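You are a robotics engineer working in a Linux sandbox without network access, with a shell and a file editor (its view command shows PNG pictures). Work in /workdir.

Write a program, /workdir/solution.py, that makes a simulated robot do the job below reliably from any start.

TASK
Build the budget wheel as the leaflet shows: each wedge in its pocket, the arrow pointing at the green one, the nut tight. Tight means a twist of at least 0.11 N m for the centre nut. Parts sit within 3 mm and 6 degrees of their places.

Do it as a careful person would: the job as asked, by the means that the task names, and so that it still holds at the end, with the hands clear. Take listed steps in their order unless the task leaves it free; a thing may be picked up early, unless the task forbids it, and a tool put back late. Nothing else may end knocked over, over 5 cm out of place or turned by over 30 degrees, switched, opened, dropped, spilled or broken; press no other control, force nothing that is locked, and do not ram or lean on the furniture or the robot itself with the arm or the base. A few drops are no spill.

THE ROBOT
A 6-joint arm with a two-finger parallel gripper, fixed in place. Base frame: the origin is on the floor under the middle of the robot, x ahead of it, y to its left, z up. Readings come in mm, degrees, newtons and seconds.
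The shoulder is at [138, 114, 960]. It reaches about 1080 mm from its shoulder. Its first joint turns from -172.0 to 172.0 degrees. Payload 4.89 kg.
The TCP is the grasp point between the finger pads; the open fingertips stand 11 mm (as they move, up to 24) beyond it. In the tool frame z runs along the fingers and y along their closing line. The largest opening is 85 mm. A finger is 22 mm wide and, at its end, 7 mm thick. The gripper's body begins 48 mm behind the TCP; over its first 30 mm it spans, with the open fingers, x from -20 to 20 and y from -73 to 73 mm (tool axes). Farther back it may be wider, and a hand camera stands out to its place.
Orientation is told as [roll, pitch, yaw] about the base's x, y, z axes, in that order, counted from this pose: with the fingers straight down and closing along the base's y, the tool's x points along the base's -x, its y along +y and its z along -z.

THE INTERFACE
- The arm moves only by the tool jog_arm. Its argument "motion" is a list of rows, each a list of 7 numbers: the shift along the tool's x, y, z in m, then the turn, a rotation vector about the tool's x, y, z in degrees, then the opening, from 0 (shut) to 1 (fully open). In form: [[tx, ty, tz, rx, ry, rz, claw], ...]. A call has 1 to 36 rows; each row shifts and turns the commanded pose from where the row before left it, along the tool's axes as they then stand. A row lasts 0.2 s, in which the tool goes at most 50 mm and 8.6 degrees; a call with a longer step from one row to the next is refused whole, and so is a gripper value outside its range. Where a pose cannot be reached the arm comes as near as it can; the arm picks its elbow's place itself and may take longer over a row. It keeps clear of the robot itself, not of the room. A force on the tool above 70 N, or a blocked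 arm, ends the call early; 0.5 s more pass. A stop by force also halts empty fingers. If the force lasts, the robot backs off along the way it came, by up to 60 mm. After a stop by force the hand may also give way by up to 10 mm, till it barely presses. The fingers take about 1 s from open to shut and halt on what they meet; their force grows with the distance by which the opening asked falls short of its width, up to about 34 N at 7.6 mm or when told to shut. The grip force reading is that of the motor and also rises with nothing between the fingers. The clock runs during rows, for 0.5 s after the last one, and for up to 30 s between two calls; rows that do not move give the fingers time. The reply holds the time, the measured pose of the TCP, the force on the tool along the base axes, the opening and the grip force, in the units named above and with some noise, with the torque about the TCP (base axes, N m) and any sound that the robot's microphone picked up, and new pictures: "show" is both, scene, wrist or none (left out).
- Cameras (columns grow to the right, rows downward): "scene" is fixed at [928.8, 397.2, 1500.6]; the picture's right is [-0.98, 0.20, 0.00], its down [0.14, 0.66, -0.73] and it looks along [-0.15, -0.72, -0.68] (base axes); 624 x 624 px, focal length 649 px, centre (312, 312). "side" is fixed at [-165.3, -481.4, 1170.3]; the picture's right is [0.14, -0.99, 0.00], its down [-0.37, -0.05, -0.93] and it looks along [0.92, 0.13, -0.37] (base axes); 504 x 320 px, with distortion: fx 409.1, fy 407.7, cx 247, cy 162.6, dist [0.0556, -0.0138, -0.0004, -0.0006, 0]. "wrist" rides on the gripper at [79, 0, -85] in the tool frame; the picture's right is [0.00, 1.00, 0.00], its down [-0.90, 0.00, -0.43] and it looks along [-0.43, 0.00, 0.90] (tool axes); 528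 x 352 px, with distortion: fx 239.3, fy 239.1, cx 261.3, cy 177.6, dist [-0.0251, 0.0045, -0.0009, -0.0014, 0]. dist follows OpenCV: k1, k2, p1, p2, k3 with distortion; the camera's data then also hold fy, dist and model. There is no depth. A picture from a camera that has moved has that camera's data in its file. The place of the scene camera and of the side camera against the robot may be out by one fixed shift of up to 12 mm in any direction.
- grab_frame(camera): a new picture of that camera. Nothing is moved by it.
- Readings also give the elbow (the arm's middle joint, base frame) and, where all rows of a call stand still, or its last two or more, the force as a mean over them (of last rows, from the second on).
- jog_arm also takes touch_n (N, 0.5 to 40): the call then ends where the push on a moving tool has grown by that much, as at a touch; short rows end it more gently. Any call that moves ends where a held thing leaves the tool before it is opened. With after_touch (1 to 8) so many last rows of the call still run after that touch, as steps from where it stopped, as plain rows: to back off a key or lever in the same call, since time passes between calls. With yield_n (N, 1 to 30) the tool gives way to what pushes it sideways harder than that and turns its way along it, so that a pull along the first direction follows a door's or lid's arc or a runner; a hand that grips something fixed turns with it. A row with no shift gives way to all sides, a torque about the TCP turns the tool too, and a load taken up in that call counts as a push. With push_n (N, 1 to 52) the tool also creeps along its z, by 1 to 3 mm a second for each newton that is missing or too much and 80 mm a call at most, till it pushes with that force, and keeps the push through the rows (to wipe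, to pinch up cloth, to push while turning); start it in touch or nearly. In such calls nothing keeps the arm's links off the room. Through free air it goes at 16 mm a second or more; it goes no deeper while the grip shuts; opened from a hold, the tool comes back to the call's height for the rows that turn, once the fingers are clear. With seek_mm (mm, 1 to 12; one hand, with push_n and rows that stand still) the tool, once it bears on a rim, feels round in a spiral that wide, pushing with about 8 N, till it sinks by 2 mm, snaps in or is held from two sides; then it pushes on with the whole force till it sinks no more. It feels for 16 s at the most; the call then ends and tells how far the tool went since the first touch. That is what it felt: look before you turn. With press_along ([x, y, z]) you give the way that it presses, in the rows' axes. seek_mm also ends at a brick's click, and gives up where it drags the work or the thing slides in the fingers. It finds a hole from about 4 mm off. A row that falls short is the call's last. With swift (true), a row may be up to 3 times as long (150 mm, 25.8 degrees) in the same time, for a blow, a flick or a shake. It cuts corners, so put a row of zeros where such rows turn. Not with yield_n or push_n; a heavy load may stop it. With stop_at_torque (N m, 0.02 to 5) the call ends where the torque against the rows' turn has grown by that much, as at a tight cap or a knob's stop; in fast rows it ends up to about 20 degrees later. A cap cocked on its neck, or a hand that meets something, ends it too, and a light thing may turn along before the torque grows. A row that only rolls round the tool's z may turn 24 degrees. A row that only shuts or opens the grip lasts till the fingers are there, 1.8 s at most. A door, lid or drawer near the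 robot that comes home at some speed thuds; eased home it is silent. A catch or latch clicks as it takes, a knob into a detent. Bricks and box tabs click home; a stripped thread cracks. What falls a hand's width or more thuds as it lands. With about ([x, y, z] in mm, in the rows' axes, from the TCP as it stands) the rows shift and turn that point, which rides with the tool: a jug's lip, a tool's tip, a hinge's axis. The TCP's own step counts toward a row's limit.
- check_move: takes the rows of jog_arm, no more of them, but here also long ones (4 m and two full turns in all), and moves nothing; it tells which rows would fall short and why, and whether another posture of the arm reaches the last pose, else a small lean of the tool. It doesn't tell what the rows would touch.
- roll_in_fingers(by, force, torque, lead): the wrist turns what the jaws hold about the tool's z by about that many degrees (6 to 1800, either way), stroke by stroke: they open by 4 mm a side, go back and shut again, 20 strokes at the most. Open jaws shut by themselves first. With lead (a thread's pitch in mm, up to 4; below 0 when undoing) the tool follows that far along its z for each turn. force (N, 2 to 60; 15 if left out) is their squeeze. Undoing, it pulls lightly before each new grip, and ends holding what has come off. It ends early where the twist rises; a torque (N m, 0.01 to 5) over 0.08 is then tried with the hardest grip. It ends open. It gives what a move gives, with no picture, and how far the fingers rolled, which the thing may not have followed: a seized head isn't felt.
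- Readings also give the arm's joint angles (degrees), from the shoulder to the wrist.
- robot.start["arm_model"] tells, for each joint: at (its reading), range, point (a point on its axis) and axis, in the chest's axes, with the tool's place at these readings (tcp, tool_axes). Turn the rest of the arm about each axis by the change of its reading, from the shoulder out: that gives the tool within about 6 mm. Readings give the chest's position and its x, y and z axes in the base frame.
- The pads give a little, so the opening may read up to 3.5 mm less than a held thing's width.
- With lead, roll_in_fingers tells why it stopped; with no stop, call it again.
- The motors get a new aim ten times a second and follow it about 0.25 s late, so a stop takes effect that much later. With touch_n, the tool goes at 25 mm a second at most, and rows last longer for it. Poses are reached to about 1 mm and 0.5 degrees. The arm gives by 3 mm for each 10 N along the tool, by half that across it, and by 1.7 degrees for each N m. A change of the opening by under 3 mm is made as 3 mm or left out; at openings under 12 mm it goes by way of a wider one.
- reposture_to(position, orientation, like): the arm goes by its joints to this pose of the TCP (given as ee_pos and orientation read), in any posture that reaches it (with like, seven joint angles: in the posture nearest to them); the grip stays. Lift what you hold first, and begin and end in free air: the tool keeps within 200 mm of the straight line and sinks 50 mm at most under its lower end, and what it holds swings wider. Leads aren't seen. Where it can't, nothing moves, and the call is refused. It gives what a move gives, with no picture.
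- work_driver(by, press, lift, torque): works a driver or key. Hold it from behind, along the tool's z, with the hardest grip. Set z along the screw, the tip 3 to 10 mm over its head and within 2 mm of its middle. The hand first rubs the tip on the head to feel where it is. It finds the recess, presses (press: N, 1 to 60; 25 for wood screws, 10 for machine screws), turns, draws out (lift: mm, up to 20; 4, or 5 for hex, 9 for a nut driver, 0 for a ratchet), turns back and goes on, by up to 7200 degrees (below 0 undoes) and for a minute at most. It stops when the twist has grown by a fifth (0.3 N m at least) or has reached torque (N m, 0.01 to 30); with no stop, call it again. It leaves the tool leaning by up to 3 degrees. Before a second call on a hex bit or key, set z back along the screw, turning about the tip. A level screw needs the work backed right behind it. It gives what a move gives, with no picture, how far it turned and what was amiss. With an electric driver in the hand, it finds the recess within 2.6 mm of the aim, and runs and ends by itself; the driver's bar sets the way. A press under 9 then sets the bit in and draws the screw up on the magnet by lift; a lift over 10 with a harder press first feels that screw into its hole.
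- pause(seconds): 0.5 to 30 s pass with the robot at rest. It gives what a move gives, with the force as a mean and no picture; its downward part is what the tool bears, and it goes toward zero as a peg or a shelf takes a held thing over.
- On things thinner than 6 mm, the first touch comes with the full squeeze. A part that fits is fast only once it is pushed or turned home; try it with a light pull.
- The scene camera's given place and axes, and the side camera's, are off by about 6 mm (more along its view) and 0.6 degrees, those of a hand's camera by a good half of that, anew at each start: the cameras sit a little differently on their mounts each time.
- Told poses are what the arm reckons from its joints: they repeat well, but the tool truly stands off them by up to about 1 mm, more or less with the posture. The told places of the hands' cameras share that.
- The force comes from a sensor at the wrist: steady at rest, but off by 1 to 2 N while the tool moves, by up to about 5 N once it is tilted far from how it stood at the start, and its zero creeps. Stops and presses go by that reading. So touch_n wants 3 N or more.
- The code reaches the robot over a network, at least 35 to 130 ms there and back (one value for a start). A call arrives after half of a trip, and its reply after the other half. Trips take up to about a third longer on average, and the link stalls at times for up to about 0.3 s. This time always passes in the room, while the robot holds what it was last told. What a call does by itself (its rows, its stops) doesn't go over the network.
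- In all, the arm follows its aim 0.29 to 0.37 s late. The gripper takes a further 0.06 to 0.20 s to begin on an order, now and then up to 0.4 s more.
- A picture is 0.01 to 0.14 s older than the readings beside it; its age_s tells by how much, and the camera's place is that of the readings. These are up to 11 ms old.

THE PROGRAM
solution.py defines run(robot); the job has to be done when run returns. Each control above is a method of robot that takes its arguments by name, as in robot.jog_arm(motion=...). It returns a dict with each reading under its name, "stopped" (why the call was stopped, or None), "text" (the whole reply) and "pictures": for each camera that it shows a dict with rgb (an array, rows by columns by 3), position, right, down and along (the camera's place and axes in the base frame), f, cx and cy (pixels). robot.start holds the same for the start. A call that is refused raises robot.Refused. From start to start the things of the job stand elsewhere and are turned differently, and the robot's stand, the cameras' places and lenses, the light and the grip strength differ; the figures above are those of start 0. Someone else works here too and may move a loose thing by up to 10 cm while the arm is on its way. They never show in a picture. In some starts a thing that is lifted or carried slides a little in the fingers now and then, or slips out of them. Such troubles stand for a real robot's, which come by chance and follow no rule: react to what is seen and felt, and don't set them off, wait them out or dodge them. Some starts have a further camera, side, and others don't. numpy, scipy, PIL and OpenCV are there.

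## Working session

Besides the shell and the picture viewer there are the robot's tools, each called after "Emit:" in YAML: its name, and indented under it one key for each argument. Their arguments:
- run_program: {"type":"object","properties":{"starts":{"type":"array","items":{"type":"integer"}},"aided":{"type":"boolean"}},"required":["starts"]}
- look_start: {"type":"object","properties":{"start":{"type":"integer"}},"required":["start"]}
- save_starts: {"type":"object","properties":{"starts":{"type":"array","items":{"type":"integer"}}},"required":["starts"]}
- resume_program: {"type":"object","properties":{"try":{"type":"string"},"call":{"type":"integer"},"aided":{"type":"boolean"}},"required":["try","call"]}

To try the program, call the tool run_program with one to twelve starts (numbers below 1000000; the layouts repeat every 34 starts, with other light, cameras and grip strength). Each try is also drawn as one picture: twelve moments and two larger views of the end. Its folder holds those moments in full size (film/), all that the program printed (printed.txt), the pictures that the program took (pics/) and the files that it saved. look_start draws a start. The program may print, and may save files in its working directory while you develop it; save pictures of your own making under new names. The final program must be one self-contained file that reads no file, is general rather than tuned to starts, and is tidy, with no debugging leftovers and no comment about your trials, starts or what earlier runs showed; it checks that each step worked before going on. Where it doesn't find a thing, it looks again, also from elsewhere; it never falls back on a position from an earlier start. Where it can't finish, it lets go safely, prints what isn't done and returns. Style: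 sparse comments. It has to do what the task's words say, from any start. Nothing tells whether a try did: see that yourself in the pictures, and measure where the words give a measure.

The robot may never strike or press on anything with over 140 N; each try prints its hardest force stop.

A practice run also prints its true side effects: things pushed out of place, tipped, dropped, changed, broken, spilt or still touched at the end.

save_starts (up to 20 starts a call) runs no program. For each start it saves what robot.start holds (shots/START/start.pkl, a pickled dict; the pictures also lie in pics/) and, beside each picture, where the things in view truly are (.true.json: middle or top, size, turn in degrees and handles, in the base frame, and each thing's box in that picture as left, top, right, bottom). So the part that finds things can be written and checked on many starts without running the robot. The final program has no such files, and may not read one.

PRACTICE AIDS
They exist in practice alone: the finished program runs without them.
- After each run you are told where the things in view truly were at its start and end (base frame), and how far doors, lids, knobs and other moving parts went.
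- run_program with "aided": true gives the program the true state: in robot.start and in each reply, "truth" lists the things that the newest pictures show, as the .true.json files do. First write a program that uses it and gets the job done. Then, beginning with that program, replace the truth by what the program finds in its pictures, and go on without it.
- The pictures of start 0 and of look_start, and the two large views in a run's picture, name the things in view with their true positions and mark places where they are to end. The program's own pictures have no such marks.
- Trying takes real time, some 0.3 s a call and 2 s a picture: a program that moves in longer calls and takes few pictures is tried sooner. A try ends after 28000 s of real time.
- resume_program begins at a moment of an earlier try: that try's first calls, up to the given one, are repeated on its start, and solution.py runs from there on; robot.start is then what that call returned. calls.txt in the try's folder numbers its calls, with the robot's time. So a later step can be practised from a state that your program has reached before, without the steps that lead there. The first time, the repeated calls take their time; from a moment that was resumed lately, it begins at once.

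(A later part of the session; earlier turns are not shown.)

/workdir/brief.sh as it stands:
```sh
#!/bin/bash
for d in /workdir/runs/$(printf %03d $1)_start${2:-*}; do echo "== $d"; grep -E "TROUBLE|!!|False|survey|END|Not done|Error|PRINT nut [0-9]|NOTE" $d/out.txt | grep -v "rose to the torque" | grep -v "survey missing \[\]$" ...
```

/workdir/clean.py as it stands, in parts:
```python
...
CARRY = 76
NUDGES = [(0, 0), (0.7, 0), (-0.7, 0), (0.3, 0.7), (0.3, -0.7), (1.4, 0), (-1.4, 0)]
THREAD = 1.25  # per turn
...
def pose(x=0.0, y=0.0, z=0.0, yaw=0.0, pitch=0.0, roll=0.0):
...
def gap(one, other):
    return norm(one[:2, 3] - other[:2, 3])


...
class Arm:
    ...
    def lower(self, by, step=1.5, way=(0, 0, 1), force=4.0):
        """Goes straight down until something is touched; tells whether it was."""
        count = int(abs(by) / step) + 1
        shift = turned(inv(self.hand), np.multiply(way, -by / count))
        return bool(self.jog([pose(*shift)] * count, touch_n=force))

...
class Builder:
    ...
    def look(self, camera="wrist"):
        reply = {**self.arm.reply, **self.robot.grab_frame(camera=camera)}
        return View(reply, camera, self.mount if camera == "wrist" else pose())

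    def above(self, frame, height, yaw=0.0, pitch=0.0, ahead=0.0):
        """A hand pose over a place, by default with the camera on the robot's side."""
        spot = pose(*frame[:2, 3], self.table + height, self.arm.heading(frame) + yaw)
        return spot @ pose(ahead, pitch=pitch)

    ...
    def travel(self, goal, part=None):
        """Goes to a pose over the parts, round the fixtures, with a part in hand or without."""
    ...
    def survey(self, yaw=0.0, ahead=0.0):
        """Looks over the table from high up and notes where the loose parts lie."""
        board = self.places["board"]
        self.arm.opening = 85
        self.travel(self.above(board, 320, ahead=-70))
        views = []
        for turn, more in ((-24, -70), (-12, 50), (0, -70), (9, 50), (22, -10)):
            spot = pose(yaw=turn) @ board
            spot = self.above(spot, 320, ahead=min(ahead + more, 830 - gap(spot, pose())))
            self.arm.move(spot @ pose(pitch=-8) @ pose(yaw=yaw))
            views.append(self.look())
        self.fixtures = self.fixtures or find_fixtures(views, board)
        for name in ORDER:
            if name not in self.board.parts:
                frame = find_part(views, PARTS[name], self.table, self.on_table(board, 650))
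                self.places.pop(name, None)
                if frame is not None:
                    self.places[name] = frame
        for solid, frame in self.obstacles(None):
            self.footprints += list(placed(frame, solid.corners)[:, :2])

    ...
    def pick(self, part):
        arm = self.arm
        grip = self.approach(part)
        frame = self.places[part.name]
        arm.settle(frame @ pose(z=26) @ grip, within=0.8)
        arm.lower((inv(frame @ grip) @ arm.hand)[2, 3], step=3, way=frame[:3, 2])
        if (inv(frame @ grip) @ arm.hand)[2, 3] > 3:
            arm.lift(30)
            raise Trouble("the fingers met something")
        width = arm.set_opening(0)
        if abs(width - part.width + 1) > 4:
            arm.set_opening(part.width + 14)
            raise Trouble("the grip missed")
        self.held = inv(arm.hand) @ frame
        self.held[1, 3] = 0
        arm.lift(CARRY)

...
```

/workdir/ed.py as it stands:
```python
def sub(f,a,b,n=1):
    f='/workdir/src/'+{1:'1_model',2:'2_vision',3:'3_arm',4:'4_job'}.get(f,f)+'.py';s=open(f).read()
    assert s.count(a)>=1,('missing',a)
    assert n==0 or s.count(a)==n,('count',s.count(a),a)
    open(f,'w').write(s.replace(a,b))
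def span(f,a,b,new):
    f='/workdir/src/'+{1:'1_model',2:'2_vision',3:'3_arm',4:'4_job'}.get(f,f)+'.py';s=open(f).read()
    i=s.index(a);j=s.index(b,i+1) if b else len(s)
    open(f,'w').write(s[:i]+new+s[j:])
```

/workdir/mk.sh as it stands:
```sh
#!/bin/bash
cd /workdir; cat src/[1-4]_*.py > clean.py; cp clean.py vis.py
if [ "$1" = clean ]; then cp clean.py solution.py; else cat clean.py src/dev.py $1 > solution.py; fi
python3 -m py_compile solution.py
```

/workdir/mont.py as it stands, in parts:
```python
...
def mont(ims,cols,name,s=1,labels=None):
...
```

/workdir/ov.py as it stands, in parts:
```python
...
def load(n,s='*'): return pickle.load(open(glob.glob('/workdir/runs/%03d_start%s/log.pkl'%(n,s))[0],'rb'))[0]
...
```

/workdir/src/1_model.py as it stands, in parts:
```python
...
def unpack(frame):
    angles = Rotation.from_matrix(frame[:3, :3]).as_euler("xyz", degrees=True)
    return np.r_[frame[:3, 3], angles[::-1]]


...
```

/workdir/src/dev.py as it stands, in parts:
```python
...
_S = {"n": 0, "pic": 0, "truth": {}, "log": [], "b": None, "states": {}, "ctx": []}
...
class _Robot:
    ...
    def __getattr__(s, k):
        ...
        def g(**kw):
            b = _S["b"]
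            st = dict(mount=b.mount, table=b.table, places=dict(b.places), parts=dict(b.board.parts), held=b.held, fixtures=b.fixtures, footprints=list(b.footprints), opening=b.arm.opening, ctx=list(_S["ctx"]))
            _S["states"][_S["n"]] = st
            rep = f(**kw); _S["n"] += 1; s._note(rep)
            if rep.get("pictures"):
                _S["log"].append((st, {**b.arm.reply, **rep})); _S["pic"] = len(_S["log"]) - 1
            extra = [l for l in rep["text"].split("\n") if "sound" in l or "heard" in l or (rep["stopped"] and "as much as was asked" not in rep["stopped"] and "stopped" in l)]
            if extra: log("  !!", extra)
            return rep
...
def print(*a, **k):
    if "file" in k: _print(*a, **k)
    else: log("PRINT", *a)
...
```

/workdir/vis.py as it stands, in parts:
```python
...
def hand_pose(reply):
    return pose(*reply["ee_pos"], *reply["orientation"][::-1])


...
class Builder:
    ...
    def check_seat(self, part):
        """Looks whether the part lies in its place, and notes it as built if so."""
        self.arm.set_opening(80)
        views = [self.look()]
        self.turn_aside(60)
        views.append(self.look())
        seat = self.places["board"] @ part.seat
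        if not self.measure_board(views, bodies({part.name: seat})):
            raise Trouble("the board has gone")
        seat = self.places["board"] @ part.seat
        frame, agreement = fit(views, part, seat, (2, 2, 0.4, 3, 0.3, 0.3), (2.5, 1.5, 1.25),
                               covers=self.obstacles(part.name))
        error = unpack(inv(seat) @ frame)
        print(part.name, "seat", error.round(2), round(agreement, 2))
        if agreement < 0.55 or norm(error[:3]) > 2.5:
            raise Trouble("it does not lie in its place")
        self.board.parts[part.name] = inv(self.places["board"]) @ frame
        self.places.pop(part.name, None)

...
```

Emit:
run_program:
  starts: [2,8,21,1,3,5,7,9,10,11,12,14]
  aided: true

```text
start 2: the program ran to its end; ended at 101 s after 54 calls; force stops 0; side effects: none; picture: runs/014_start2/film.png
truly, at the start (base frame, mm): round budget board middle [617.0, -349.0, 772.0], turned -51.0 degrees; blue wedge middle [508.0, -714.0, 757.0], turned 96.0 degrees; orange wedge middle [791.0, -202.0, 757.0], turned 49.0 degrees; purple wedge middle [390.0, -434.0, 757.0], turned 70.0 degrees; green wedge middle [417.0, -586.0, 757.0], turned 171.0 degrees; red wedge middle [750.0, -85.0, 757.0], turned 31.0 degrees; teal wedge middle [635.0, -620.0, 757.0], turned -91.0 degrees; yellow wedge middle [664.0, -143.0, 757.0], turned -67.0 degrees; pink wedge middle [302.0, -509.0, 757.0], turned -131.0 degrees; hub disc middle [950.0, -53.0, 745.0], turned -139.0 degrees; pointer arrow middle [558.0, -544.0, 745.0], turned 171.0 degrees; centre nut middle [803.0, -453.0, 748.0], turned 101.0 degrees
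truly, at the end (base frame, mm): round budget board middle [617.0, -349.0, 772.0], turned -51.0 degrees; blue wedge middle [574.0, -312.0, 775.0], turned 140.0 degrees; orange wedge middle [791.0, -202.0, 757.0], turned 49.0 degrees; purple wedge middle [390.0, -434.0, 757.0], turned 70.0 degrees; green wedge middle [417.0, -586.0, 757.0], turned 171.0 degrees; red wedge middle [750.0, -85.0, 757.0], turned 31.0 degrees; teal wedge middle [635.0, -620.0, 757.0], turned -91.0 degrees; yellow wedge middle [664.0, -143.0, 757.0], turned -67.0 degrees; pink wedge middle [302.0, -509.0, 757.0], turned -131.0 degrees; hub disc middle [950.0, -53.0, 745.0], turned -139.0 degrees; pointer arrow middle [558.0, -544.0, 745.0], turned 171.0 degrees; centre nut middle [803.0, -453.0, 748.0], turned 101.0 degrees; wheel leaflet middle [1000.0, -243.0, 873.0], turned -135.0 degrees
truly, parts that move: third window handle turns from 0 (shut) to 90 (open) degrees: 0 at the start, 0 to 0 on the way, 0 at the end
CRASH

start 8: the program ran to its end; ended at 134 s after 69 calls; force stops 0; side effects: none; picture: runs/014_start8/film.png
truly, at the start (base frame, mm): round budget board middle [528.0, -403.0, 772.0], turned -143.0 degrees; blue wedge middle [464.0, -728.0, 757.0], turned 153.0 degrees; orange wedge middle [647.0, -255.0, 757.0], turned 48.0 degrees; purple wedge middle [255.0, -448.0, 757.0], turned -70.0 degrees; green wedge middle [281.0, -621.0, 757.0], turned 49.0 degrees; red wedge middle [778.0, -35.0, 757.0], turned -61.0 degrees; teal wedge middle [434.0, -581.0, 757.0], turned -111.0 degrees; yellow wedge middle [569.0, -183.0, 757.0], turned -9.0 degrees; pink wedge middle [170.0, -532.0, 757.0], turned -147.0 degrees; hub disc middle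 [721.0, -134.0, 745.0], turned 93.0 degrees; pointer arrow middle [344.0, -502.0, 745.0], turned 114.0 degrees; centre nut middle [698.0, -492.0, 748.0], turned 12.0 degrees
truly, at the end (base frame, mm): round budget board middle [528.0, -403.0, 772.0], turned -143.0 degrees; blue wedge middle [567.0, -360.0, 775.0], turned 48.0 degrees; orange wedge middle [647.0, -255.0, 757.0], turned 48.0 degrees; purple wedge middle [255.0, -448.0, 757.0], turned -70.0 degrees; green wedge middle [281.0, -621.0, 757.0], turned 49.0 degrees; red wedge middle [778.0, -35.0, 757.0], turned -61.0 degrees; teal wedge middle [434.0, -581.0, 757.0], turned -111.0 degrees; yellow wedge middle [569.0, -183.0, 757.0], turned -9.0 degrees; pink wedge middle [170.0, -532.0, 757.0], turned -147.0 degrees; hub disc middle [721.0, -134.0, 745.0], turned 93.0 degrees; pointer arrow middle [344.0, -502.0, 745.0], turned 114.0 degrees; centre nut middle [698.0, -492.0, 748.0], turned 12.0 degrees; wheel leaflet middle [894.0, -278.0, 873.0], turned -135.0 degrees
truly, parts that move: third window handle turns from 0 (shut) to 90 (open) degrees: 0 at the start, 0 to 0 on the way, 0 at the end
CRASH

start 21: the program ran to its end; ended at 112 s after 59 calls; force stops 0; side effects: none; picture: runs/014_start21/film.png
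truly, at the start (base frame, mm): round budget board middle [718.0, -310.0, 772.0], turned -137.0 degrees; blue wedge middle [635.0, -680.0, 757.0], turned -157.0 degrees; orange wedge middle [861.0, -178.0, 757.0], turned -134.0 degrees; purple wedge middle [499.0, -338.0, 757.0], turned -13.0 degrees; green wedge middle [518.0, -565.0, 757.0], turned 95.0 degrees; red wedge middle [1007.0, 51.0, 757.0], turned 179.0 degrees; teal wedge middle [667.0, -523.0, 757.0], turned -104.0 degrees; yellow wedge middle [830.0, -48.0, 757.0], turned -12.0 degrees; pink wedge middle [415.0, -461.0, 757.0], turned -141.0 degrees; hub disc middle [931.0, -101.0, 745.0], turned 178.0 degrees; pointer arrow middle [562.0, -447.0, 745.0], turned -129.0 degrees; centre nut middle [776.0, -558.0, 748.0], turned -11.0 degrees
truly, at the end (base frame, mm): round budget board middle [718.0, -310.0, 772.0], turned -137.0 degrees; blue wedge middle [752.0, -265.0, 775.0], turned 54.0 degrees; orange wedge middle [861.0, -178.0, 757.0], turned -134.0 degrees; purple wedge middle [499.0, -338.0, 757.0], turned -13.0 degrees; green wedge middle [518.0, -565.0, 757.0], turned 95.0 degrees; red wedge middle [1007.0, 51.0, 757.0], turned 179.0 degrees; teal wedge middle [667.0, -523.0, 757.0], turned -104.0 degrees; yellow wedge middle [830.0, -48.0, 757.0], turned -12.0 degrees; pink wedge middle [415.0, -461.0, 757.0], turned -141.0 degrees; hub disc middle [931.0, -101.0, 745.0], turned 178.0 degrees; pointer arrow middle [562.0, -447.0, 745.0], turned -129.0 degrees; centre nut middle [776.0, -558.0, 748.0], turned -11.0 degrees; wheel leaflet middle [1091.0, -203.0, 873.0], turned -137.0 degrees
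truly, parts that move: third window handle turns from 0 (shut) to 90 (open) degrees: 0 at the start, 0 to 0 on the way, 0 at the end
CRASH

start 1: the program ran to its end; ended at 167 s after 98 calls; force stops 0; side effects: none; picture: runs/014_start1/film.png
truly, at the start (base frame, mm): round budget board middle [670.0, -334.0, 772.0], turned 39.0 degrees; blue wedge middle [603.0, -668.0, 757.0], turned -65.0 degrees; orange wedge middle [846.0, -172.0, 757.0], turned 47.0 degrees; purple wedge middle [434.0, -410.0, 757.0], turned -137.0 degrees; green wedge middle [456.0, -564.0, 757.0], turned -133.0 degrees; red wedge middle [776.0, -33.0, 757.0], turned 46.0 degrees; teal wedge middle [560.0, -498.0, 757.0], turned -133.0 degrees; yellow wedge middle [716.0, -120.0, 757.0], turned -69.0 degrees; pink wedge middle [373.0, -505.0, 757.0], turned -128.0 degrees; hub disc middle [907.0, -59.0, 745.0], turned -157.0 degrees; pointer arrow middle [522.0, -454.0, 745.0], turned 48.0 degrees; centre nut middle [689.0, -562.0, 748.0], turned -48.0 degrees
truly, at the end (base frame, mm): round budget board middle [670.0, -334.0, 772.0], turned 39.0 degrees; blue wedge middle [603.0, -668.0, 757.0], turned -65.0 degrees; orange wedge middle [846.0, -172.0, 757.0], turned 47.0 degrees; purple wedge middle [434.0, -410.0, 757.0], turned -137.0 degrees; green wedge middle [456.0, -564.0, 757.0], turned -133.0 degrees; red wedge middle [776.0, -33.0, 757.0], turned 46.0 degrees; teal wedge middle [560.0, -498.0, 757.0], turned -133.0 degrees; yellow wedge middle [716.0, -120.0, 757.0], turned -69.0 degrees; pink wedge middle [373.0, -505.0, 757.0], turned -128.0 degrees; hub disc middle [907.0, -59.0, 745.0], turned -157.0 degrees; pointer arrow middle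 [522.0, -454.0, 745.0], turned 48.0 degrees; centre nut middle [689.0, -562.0, 748.0], turned -48.0 degrees; third window handle middle [979.0, -475.0, 1277.0], turned to 0.0 degrees (shut 0.0, open 90.0)
truly, parts that move: third window handle turns from 0 (shut) to 90 (open) degrees: 0 at the start, 0 to 0 on the way, 0 at the end

start 3: the program ran to its end; ended at 92 s after 47 calls; force stops 0; side effects: none; picture: runs/014_start3/film.png
truly, at the start (base frame, mm): round budget board middle [648.0, -306.0, 772.0], turned -139.0 degrees; blue wedge middle [494.0, -653.0, 757.0], turned -156.0 degrees; orange wedge middle [782.0, -156.0, 757.0], turned 150.0 degrees; purple wedge middle [415.0, -309.0, 757.0], turned -140.0 degrees; green wedge middle [386.0, -464.0, 757.0], turned 126.0 degrees; red wedge middle [832.0, 16.0, 757.0], turned -133.0 degrees; teal wedge middle [525.0, -491.0, 757.0], turned 37.0 degrees; yellow wedge middle [694.0, -81.0, 757.0], turned 130.0 degrees; pink wedge middle [300.0, -404.0, 757.0], turned 132.0 degrees; hub disc middle [889.0, 98.0, 745.0], turned -44.0 degrees; pointer arrow middle [461.0, -379.0, 745.0], turned 53.0 degrees; centre nut middle [594.0, -532.0, 748.0], turned 6.0 degrees
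truly, at the end (base frame, mm): round budget board middle [648.0, -306.0, 772.0], turned -139.0 degrees; blue wedge middle [683.0, -262.0, 775.0], turned 52.0 degrees; orange wedge middle [782.0, -156.0, 757.0], turned 150.0 degrees; purple wedge middle [415.0, -309.0, 757.0], turned -140.0 degrees; green wedge middle [386.0, -464.0, 757.0], turned 126.0 degrees; red wedge middle [832.0, 16.0, 757.0], turned -133.0 degrees; teal wedge middle [525.0, -491.0, 757.0], turned 37.0 degrees; yellow wedge middle [694.0, -81.0, 757.0], turned 130.0 degrees; pink wedge middle [300.0, -404.0, 757.0], turned 132.0 degrees; hub disc middle [889.0, 98.0, 745.0], turned -44.0 degrees; pointer arrow middle [461.0, -379.0, 745.0], turned 53.0 degrees; centre nut middle [594.0, -532.0, 748.0], turned 6.0 degrees; wheel leaflet middle [1000.0, -172.0, 873.0], turned -135.0 degrees
truly, parts that move: third window handle turns from 0 (shut) to 90 (open) degrees: 0 at the start, 0 to 0 on the way, 0 at the end
CRASH

start 5: the program ran to its end; ended at 90 s after 49 calls; force stops 0; side effects: none; picture: runs/014_start5/film.png
truly, at the start (base frame, mm): round budget board middle [586.0, -480.0, 772.0], turned 138.0 degrees; blue wedge middle [493.0, -689.0, 757.0], turned -45.0 degrees; orange wedge middle [676.0, -222.0, 757.0], turned 42.0 degrees; purple wedge middle [286.0, -511.0, 757.0], turned 34.0 degrees; green wedge middle [321.0, -668.0, 757.0], turned -35.0 degrees; red wedge middle [711.0, -102.0, 757.0], turned 32.0 degrees; teal wedge middle [461.0, -607.0, 757.0], turned -135.0 degrees; yellow wedge middle [562.0, -188.0, 757.0], turned 36.0 degrees; pink wedge middle [231.0, -608.0, 757.0], turned -36.0 degrees; hub disc middle [796.0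, -22.0, 745.0], turned -138.0 degrees; pointer arrow middle [394.0, -565.0, 745.0], turned -39.0 degrees; centre nut middle [687.0, -596.0, 748.0], turned -42.0 degrees
truly, at the end (base frame, mm): round budget board middle [586.0, -480.0, 772.0], turned 138.0 degrees; blue wedge middle [634.0, -509.0, 775.0], turned -31.0 degrees; orange wedge middle [676.0, -222.0, 757.0], turned 42.0 degrees; purple wedge middle [286.0, -511.0, 757.0], turned 34.0 degrees; green wedge middle [321.0, -668.0, 757.0], turned -35.0 degrees; red wedge middle [711.0, -102.0, 757.0], turned 32.0 degrees; teal wedge middle [461.0, -607.0, 757.0], turned -135.0 degrees; yellow wedge middle [562.0, -188.0, 757.0], turned 36.0 degrees; pink wedge middle [231.0, -608.0, 757.0], turned -36.0 degrees; hub disc middle [796.0, -22.0, 745.0], turned -138.0 degrees; pointer arrow middle [394.0, -565.0, 745.0], turned -39.0 degrees; centre nut middle [687.0, -596.0, 748.0], turned -42.0 degrees; wheel leaflet middle [920.0, -313.0, 873.0], turned -135.0 degrees
CRASH

start 7: the program ran to its end; ended at 93 s after 48 calls; force stops 0; side effects: none; picture: runs/014_start7/film.png
truly, at the start (base frame, mm): round budget board middle [644.0, -358.0, 772.0], turned -134.0 degrees; blue wedge middle [505.0, -706.0, 757.0], turned -162.0 degrees; orange wedge middle [789.0, -221.0, 757.0], turned 45.0 degrees; purple wedge middle [400.0, -407.0, 757.0], turned -73.0 degrees; green wedge middle [346.0, -553.0, 757.0], turned -111.0 degrees; red wedge middle [771.0, -39.0, 757.0], turned -130.0 degrees; teal wedge middle [540.0, -543.0, 757.0], turned -146.0 degrees; yellow wedge middle [675.0, -139.0, 757.0], turned -90.0 degrees; pink wedge middle [276.0, -484.0, 757.0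], turned -144.0 degrees; hub disc middle [844.0, -140.0, 745.0], turned 42.0 degrees; pointer arrow middle [458.0, -500.0, 745.0], turned -172.0 degrees; centre nut middle [645.0, -555.0, 748.0], turned 139.0 degrees
truly, at the end (base frame, mm): round budget board middle [644.0, -358.0, 772.0], turned -134.0 degrees; blue wedge middle [675.0, -311.0, 775.0], turned 57.0 degrees; orange wedge middle [789.0, -221.0, 757.0], turned 45.0 degrees; purple wedge middle [400.0, -407.0, 757.0], turned -73.0 degrees; green wedge middle [346.0, -553.0, 757.0], turned -111.0 degrees; red wedge middle [771.0, -39.0, 757.0], turned -130.0 degrees; teal wedge middle [540.0, -543.0, 757.0], turned -146.0 degrees; yellow wedge middle [675.0, -139.0, 757.0], turned -90.0 degrees; pink wedge middle [276.0, -484.0, 757.0], turned -144.0 degrees; hub disc middle [844.0, -140.0, 745.0], turned 42.0 degrees; pointer arrow middle [458.0, -500.0, 745.0], turned -172.0 degrees; centre nut middle [645.0, -555.0, 748.0], turned 139.0 degrees; wheel leaflet middle [1000.0, -243.0, 873.0], turned -135.0 degrees
truly, parts that move: third window handle turns from 0 (shut) to 90 (open) degrees: 0 at the start, 0 to 0 on the way, 0 at the end
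CRASH

start 9: the program ran to its end; ended at 127 s after 68 calls; force stops 0; side effects: none; picture: runs/014_start9/film.png
truly, at the start (base frame, mm): round budget board middle [573.0, -322.0, 772.0], turned 134.0 degrees; blue wedge middle [549.0, -617.0, 757.0], turned -151.0 degrees; orange wedge middle [741.0, -200.0, 757.0], turned 46.0 degrees; purple wedge middle [337.0, -414.0, 757.0], turned -171.0 degrees; green wedge middle [374.0, -552.0, 757.0], turned 138.0 degrees; red wedge middle [832.0, 12.0, 757.0], turned -34.0 degrees; teal wedge middle [605.0, -504.0, 757.0], turned -142.0 degrees; yellow wedge middle [689.0, -121.0, 757.0], turned -122.0 degrees; pink wedge middle [250.0, -471.0, 757.0], turned 171.0 degrees; hub disc middle [686.0, -7.0, 745.0], turned -156.0 degrees; pointer arrow middle [470.0, -489.0, 745.0], turned 151.0 degrees; centre nut middle [702.0, -419.0, 748.0], turned -127.0 degrees
truly, at the end (base frame, mm): round budget board middle [573.0, -322.0, 772.0], turned 134.0 degrees; blue wedge middle [619.0, -355.0, 775.0], turned -35.0 degrees; orange wedge middle [741.0, -200.0, 757.0], turned 46.0 degrees; purple wedge middle [337.0, -414.0, 757.0], turned -171.0 degrees; green wedge middle [374.0, -552.0, 757.0], turned 138.0 degrees; red wedge middle [832.0, 12.0, 757.0], turned -34.0 degrees; teal wedge middle [605.0, -504.0, 757.0], turned -142.0 degrees; yellow wedge middle [689.0, -121.0, 757.0], turned -122.0 degrees; pink wedge middle [250.0, -471.0, 757.0], turned 171.0 degrees; hub disc middle [686.0, -7.0, 745.0], turned -156.0 degrees; pointer arrow middle [470.0, -489.0, 745.0], turned 151.0 degrees; centre nut middle [702.0, -419.0, 748.0], turned -127.0 degrees; wheel leaflet middle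 [964.0, -207.0, 873.0], turned -135.0 degrees
truly, parts that move: third window handle turns from 0 (shut) to 90 (open) degrees: 0 at the start, 0 to 0 on the way, 0 at the end
CRASH

start 10: the program ran to its end; ended at 100 s after 51 calls; force stops 0; side effects: none; picture: runs/014_start10/film.png
truly, at the start (base frame, mm): round budget board middle [673.0, -319.0, 772.0], turned -137.0 degrees; blue wedge middle [541.0, -631.0, 757.0], turned -134.0 degrees; orange wedge middle [808.0, -149.0, 757.0], turned 45.0 degrees; purple wedge middle [469.0, -370.0, 757.0], turned -22.0 degrees; green wedge middle [429.0, -547.0, 757.0], turned -135.0 degrees; red wedge middle [816.0, 11.0, 757.0], turned 35.0 degrees; teal wedge middle [634.0, -552.0, 757.0], turned 147.0 degrees; yellow wedge middle [636.0, -97.0, 757.0], turned -113.0 degrees; pink wedge middle [364.0, -434.0, 757.0], turned 31.0 degrees; hub disc middle [899.0, -77.0, 745.0], turned -163.0 degrees; pointer arrow middle [512.0, -477.0, 745.0], turned -161.0 degrees; centre nut middle [598.0, -458.0, 748.0], turned 71.0 degrees
truly, at the end (base frame, mm): round budget board middle [673.0, -319.0, 772.0], turned -137.0 degrees; blue wedge middle [707.0, -274.0, 775.0], turned 53.0 degrees; orange wedge middle [808.0, -149.0, 757.0], turned 45.0 degrees; purple wedge middle [469.0, -370.0, 757.0], turned -22.0 degrees; green wedge middle [429.0, -547.0, 757.0], turned -135.0 degrees; red wedge middle [816.0, 11.0, 757.0], turned 35.0 degrees; teal wedge middle [634.0, -552.0, 757.0], turned 147.0 degrees; yellow wedge middle [636.0, -97.0, 757.0], turned -113.0 degrees; pink wedge middle [364.0, -434.0, 757.0], turned 31.0 degrees; hub disc middle [899.0, -77.0, 745.0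], turned -163.0 degrees; pointer arrow middle [512.0, -477.0, 745.0], turned -161.0 degrees; centre nut middle [598.0, -458.0, 748.0], turned 71.0 degrees; wheel leaflet middle [1035.0, -207.0, 873.0], turned -135.0 degrees
truly, parts that move: third window handle turns from 0 (shut) to 90 (open) degrees: 0 at the start, 0 to 0 on the way, 0 at the end
CRASH

start 11: the program ran to its end; ended at 130 s after 69 calls; force stops 0; side effects: none; picture: runs/014_start11/film.png
truly, at the start (base frame, mm): round budget board middle [552.0, -317.0, 772.0], turned -135.0 degrees; blue wedge middle [555.0, -621.0, 757.0], turned 45.0 degrees; orange wedge middle [736.0, -194.0, 757.0], turned 42.0 degrees; purple wedge middle [374.0, -371.0, 757.0], turned 160.0 degrees; green wedge middle [384.0, -570.0, 757.0], turned 86.0 degrees; red wedge middle [747.0, -10.0, 757.0], turned 78.0 degrees; teal wedge middle [585.0, -502.0, 757.0], turned -140.0 degrees; yellow wedge middle [619.0, -114.0, 757.0], turned -175.0 degrees; pink wedge middle [235.0, -479.0, 757.0], turned 54.0 degrees; hub disc middle [897.0, -36.0, 745.0], turned 152.0 degrees; pointer arrow middle [465.0, -463.0, 745.0], turned 35.0 degrees; centre nut middle [706.0, -492.0, 748.0], turned -26.0 degrees
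truly, at the end (base frame, mm): round budget board middle [552.0, -317.0, 772.0], turned -135.0 degrees; blue wedge middle [584.0, -270.0, 775.0], turned 56.0 degrees; orange wedge middle [736.0, -194.0, 757.0], turned 42.0 degrees; purple wedge middle [374.0, -371.0, 757.0], turned 160.0 degrees; green wedge middle [384.0, -570.0, 757.0], turned 86.0 degrees; red wedge middle [747.0, -10.0, 757.0], turned 78.0 degrees; teal wedge middle [585.0, -502.0, 757.0], turned -140.0 degrees; yellow wedge middle [619.0, -114.0, 757.0], turned -175.0 degrees; pink wedge middle [235.0, -479.0, 757.0], turned 54.0 degrees; hub disc middle [897.0, -36.0, 745.0], turned 152.0 degrees; pointer arrow middle [465.0, -463.0, 745.0], turned 35.0 degrees; centre nut middle [706.0, -492.0, 748.0], turned -26.0 degrees; wheel leaflet middle [969.0, -208.0, 873.0], turned -136.0 degrees
truly, parts that move: third window handle turns from 0 (shut) to 90 (open) degrees: 0 at the start, 0 to 0 on the way, 0 at the end
CRASH

start 12: the program ran to its end; ended at 153 s after 80 calls; force stops 0; side effects: none; picture: runs/014_start12/film.png
truly, at the start (base frame, mm): round budget board middle [566.0, -353.0, 772.0], turned -135.0 degrees; blue wedge middle [446.0, -711.0, 757.0], turned -142.0 degrees; orange wedge middle [780.0, -133.0, 757.0], turned -9.0 degrees; purple wedge middle [342.0, -399.0, 757.0], turned -57.0 degrees; green wedge middle [350.0, -618.0, 757.0], turned -135.0 degrees; red wedge middle [709.0, -38.0, 757.0], turned 45.0 degrees; teal wedge middle [472.0, -563.0, 757.0], turned -55.0 degrees; yellow wedge middle [619.0, -171.0, 757.0], turned 79.0 degrees; pink wedge middle [266.0, -528.0, 757.0], turned -86.0 degrees; hub disc middle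 [891.0, -13.0, 745.0], turned -29.0 degrees; pointer arrow middle [436.0, -448.0, 745.0], turned -158.0 degrees; centre nut middle [567.0, -604.0, 748.0], turned -110.0 degrees
truly, at the end (base frame, mm): round budget board middle [536.0, -307.0, 772.0], turned -131.0 degrees; blue wedge middle [565.0, -259.0, 775.0], turned 59.0 degrees; orange wedge middle [780.0, -133.0, 757.0], turned -9.0 degrees; purple wedge middle [342.0, -399.0, 757.0], turned -57.0 degrees; green wedge middle [350.0, -618.0, 757.0], turned -135.0 degrees; red wedge middle [709.0, -38.0, 757.0], turned 45.0 degrees; teal wedge middle [472.0, -563.0, 757.0], turned -55.0 degrees; yellow wedge middle [619.0, -171.0, 757.0], turned 79.0 degrees; pink wedge middle [266.0, -528.0, 757.0], turned -86.0 degrees; hub disc middle [891.0, -13.0, 745.0], turned -29.0 degrees; pointer arrow middle [436.0, -448.0, 745.0], turned -158.0 degrees; centre nut middle [567.0, -604.0, 748.0], turned -110.0 degrees; wheel leaflet middle [929.0, -243.0, 873.0], turned -135.0 degrees
truly, parts that move: third window handle turns from 0 (shut) to 90 (open) degrees: 0 at the start, 0 to 0 on the way, 0 at the end
CRASH

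start 14: the program ran to its end; ended at 98 s after 51 calls; force stops 0; side effects: none; picture: runs/014_start14/film.png
truly, at the start (base frame, mm): round budget board middle [645.0, -427.0, 772.0], turned -135.0 degrees; blue wedge middle [583.0, -702.0, 757.0], turned 144.0 degrees; orange wedge middle [762.0, -246.0, 757.0], turned -105.0 degrees; purple wedge middle [417.0, -451.0, 757.0], turned -68.0 degrees; green wedge middle [397.0, -647.0, 757.0], turned 116.0 degrees; red wedge middle [808.0, -113.0, 757.0], turned -179.0 degrees; teal wedge middle [547.0, -581.0, 757.0], turned 9.0 degrees; yellow wedge middle [605.0, -246.0, 757.0], turned -123.0 degrees; pink wedge middle [355.0, -530.0, 757.0], turned 40.0 degrees; hub disc middle [886.0, -215.0, 745.0], turned -125.0 degrees; pointer arrow middle [472.0, -532.0, 745.0], turned -131.0 degrees; centre nut middle [772.0, -542.0, 748.0], turned -142.0 degrees
truly, at the end (base frame, mm): round budget board middle [645.0, -427.0, 772.0], turned -135.0 degrees; blue wedge middle [678.0, -380.0, 775.0], turned 56.0 degrees; orange wedge middle [762.0, -246.0, 757.0], turned -105.0 degrees; purple wedge middle [417.0, -451.0, 757.0], turned -68.0 degrees; green wedge middle [397.0, -647.0, 757.0], turned 116.0 degrees; red wedge middle [808.0, -113.0, 757.0], turned -179.0 degrees; teal wedge middle [547.0, -581.0, 757.0], turned 9.0 degrees; yellow wedge middle [605.0, -246.0, 757.0], turned -123.0 degrees; pink wedge middle [355.0, -530.0, 757.0], turned 40.0 degrees; hub disc middle [886.0, -215.0, 745.0], turned -125.0 degrees; pointer arrow middle [472.0, -532.0, 745.0], turned -131.0 degrees; centre nut middle [772.0, -542.0, 748.0], turned -142.0 degrees; wheel leaflet middle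 [1000.0, -313.0, 873.0], turned -135.0 degrees
truly, parts that move: third window handle turns from 0 (shut) to 90 (open) degrees: 0 at the start, 0 to 0 on the way, 0 at the end
CRASH
```

```bash
cd /workdir; ./brief.sh 14
```

```text
== /workdir/runs/014_start1
[34 p14] TROUBLE ['pick:blue'] the fingers met something
[48 p20] TROUBLE ['pick:blue'] the fingers met something
[62 p26] TROUBLE ['pick:blue'] the fingers met something
[76 p32] TROUBLE ['pick:blue'] the fingers met something
[91 p38] TROUBLE ['pick:blue'] the fingers met something
[98 p42] TROUBLE ['fit_part:blue'] blue
[98 p42] PRINT Not done: blue
[98 p42] END 167.4
== /workdir/runs/014_start10
ValueError: operands could not be broadcast together with shapes (3,) (6,) 
[51 p18] END 100.0
== /workdir/runs/014_start11
ValueError: operands could not be broadcast together with shapes (3,) (6,) 
[69 p20] END 130.3
== /workdir/runs/014_start12
ValueError: operands could not be broadcast together with shapes (3,) (6,) 
[80 p34] END 153.3
== /workdir/runs/014_start14
ValueError: operands could not be broadcast together with shapes (3,) (6,) 
[51 p18] END 98.2
== /workdir/runs/014_start2
ValueError: operands could not be broadcast together with shapes (3,) (6,) 
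[54 p18] END 100.7
== /workdir/runs/014_start21
ValueError: operands could not be broadcast together with shapes (3,) (6,) 
[59 p20] END 112.2
== /workdir/runs/014_start3
[27 p12] survey missing ['pink']
ValueError: operands could not be broadcast together with shapes (3,) (6,) 
[47 p18] END 91.8
== /workdir/runs/014_start5
[27 p12] survey missing ['yellow']
ValueError: operands could not be broadcast together with shapes (3,) (6,) 
[49 p18] END 90.3
== /workdir/runs/014_start7
ValueError: operands could not be broadcast together with shapes (3,) (6,) 
[48 p18] END 92.7
== /workdir/runs/014_start8
ValueError: operands could not be broadcast together with shapes (3,) (6,) 
[69 p20] END 134.1
== /workdir/runs/014_start9
ValueError: operands could not be broadcast together with shapes (3,) (6,) 
[68 p26] END 126.7
```

```bash
cd /workdir && cat > /tmp/e.py <<'EOF'
from ed import *
sub(4,'''(2, 2, 0.4, 3, 0.3, 0.3), (2.5, 1.5, 1.25),
''','''(2, 2, 0.4, 3, 0.3, 0.3), windows=(2.5, 1.5, 1.25),
''')
sub('dev','''_S["states"][_S["n"]] = st
''','''_S["states"][_S["n"]] = st; st["reply"] = {k: v for k, v in b.arm.reply.items() if k not in ("pictures", "truth", "text", "arm_model")}
''')
EOF
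PYTHONPATH=/workdir python3 /tmp/e.py && ./mk.sh; head -6 runs/014_start1/out.txt | tr -s ' '; python3 -c "
from bench import *
L=load(14,1); ims=[]
for i in (13,14,15):
  r=L[i][1]; print(r['ee_pos'],r['orientation'],r['ft_force'],r['grip_width'],unpack(inv(L[i][0]['fixtures']['wall'])@hand_pose(r))); ims.append(r['pictures']['wrist']['rgb'])
for s,n,ids in ((3,'pink',(8,9,10)),(5,'yellow',(10,11,12))):
  L=load(14,s); ims+=[L[i][1]['pictures']['wrist']['rgb'] for i in ids]
mont(ims,3,'a',.9)
"; sed -n 29,35p runs/014_start1/calls.txt
```

```text
[16 p7] calibrate [ 1.39 -2.78 -1.7 0.12 -0.32 0.01] 740.45 vs true [-0.1 0. 0.5 -0.5] tilt 0
[27 p12] survey missing []
[29 p13] measure_part blue True [0.98] [ 610.87 -685. 740.13 -65.44 0.02 0.02] vs true [-0.3 -0.1 0.1 -0.4] tilt 0
[32 p14] measure_part blue True [0.97] [ 610.77 -685.03 740.42 -65.39 -0.03 0.03] vs true [-0.3 -0.2 0.4 -0.4] tilt 0
[34 p14] TROUBLE ['fit_part:blue', 'pick:blue'] the fingers met something
[43 p19] measure_part blue True [0.97] [ 610.84 -685.19 740.17 -65.49 0.01 0.01] vs true [-0.1 -0.2 0.2 -0.5] tilt 0
[606.8, -679.9, 861.4] [-0.3, -32.2, -44.8] [0.5, -2.5, -1.4] 44.0 [ -85.58 -425.62  120.53    0.27  -32.2    -0.32]
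[605.2, -679.3, 808.4] [0.3, -31.9, -45.6] [0.1, -2.3, -1.4] 28.0 [ -87.14 -426.35   67.53   -0.53  -31.9     0.28]
[605.7, -678.9, 818.1] [0.2, -32.0, -45.6] [0.1, -3.0, -1.6] 28.0 [ -87.07 -425.71   77.23   -0.53  -32.      0.18]
29 58.2 s grab_frame
30 61.3 s jog_arm
31 64.2 s jog_arm
32 64.2 s grab_frame
33 66.6 s jog_arm
34 68.0 s jog_arm
35 68.0 s grab_frame
```

View /workdir/v/a.png

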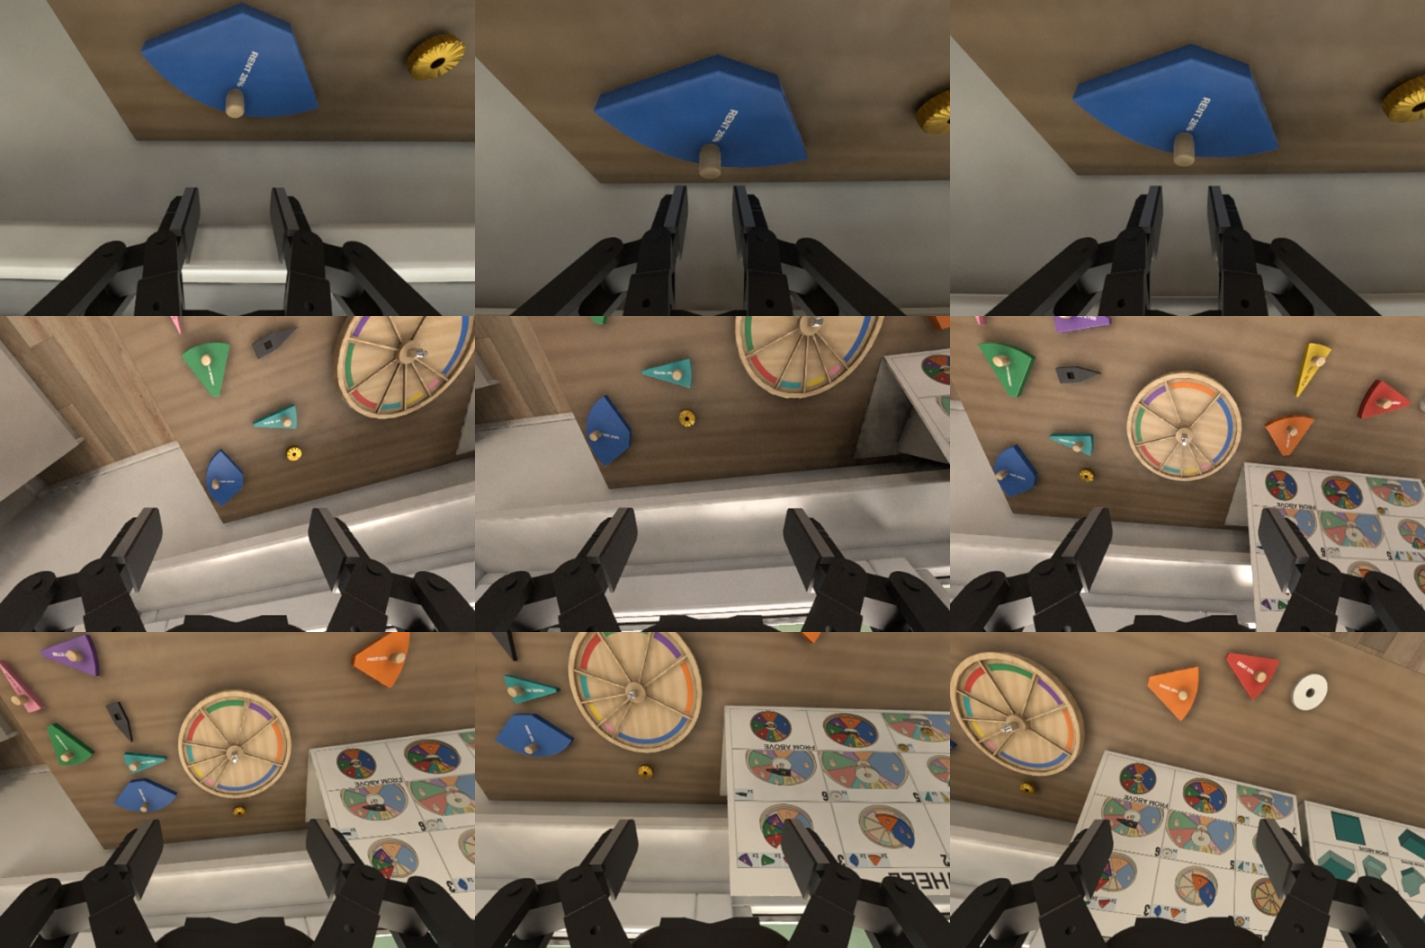

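```bash
cd /workdir && cat > /tmp/e.py <<'EOF'
from ed import *
sub(4,'''        arm.lower((inv(frame @ grip) @ arm.hand)[2, 3], step=3, way=frame[:3, 2])
        if (inv(frame @ grip) @ arm.hand)[2, 3] > 3:
''','''        arm.lower((inv(frame) @ arm.hand - grip)[2, 3], step=3, way=frame[:3, 2])
        if (inv(frame) @ arm.hand - grip)[2, 3] > 3:
''')
span(4,'        for turn, more in ((-24','            views.append(self.look())','''        for turn, more, pitch in SURVEY:
            spot = pose(yaw=turn) @ board
            self.travel(self.above(spot, 320, 0, pitch, min(ahead + more, 800 - gap(spot, pose())))
                        @ pose(yaw=yaw))
''')
sub(4,'''        self.travel(self.above(board, 320, ahead=-70))
''','')
sub(1,'NUDGES =','SURVEY = [(0, -60, 10), (-22, -60, 10), (-14, 40, 0), (10, 30, 0), (24, -30, 10)]\nNUDGES =')
EOF
PYTHONPATH=/workdir python3 /tmp/e.py && ./mk.sh; python3 -m pyflakes clean.py
```

```text
python3.13: No module named pyflakes
```

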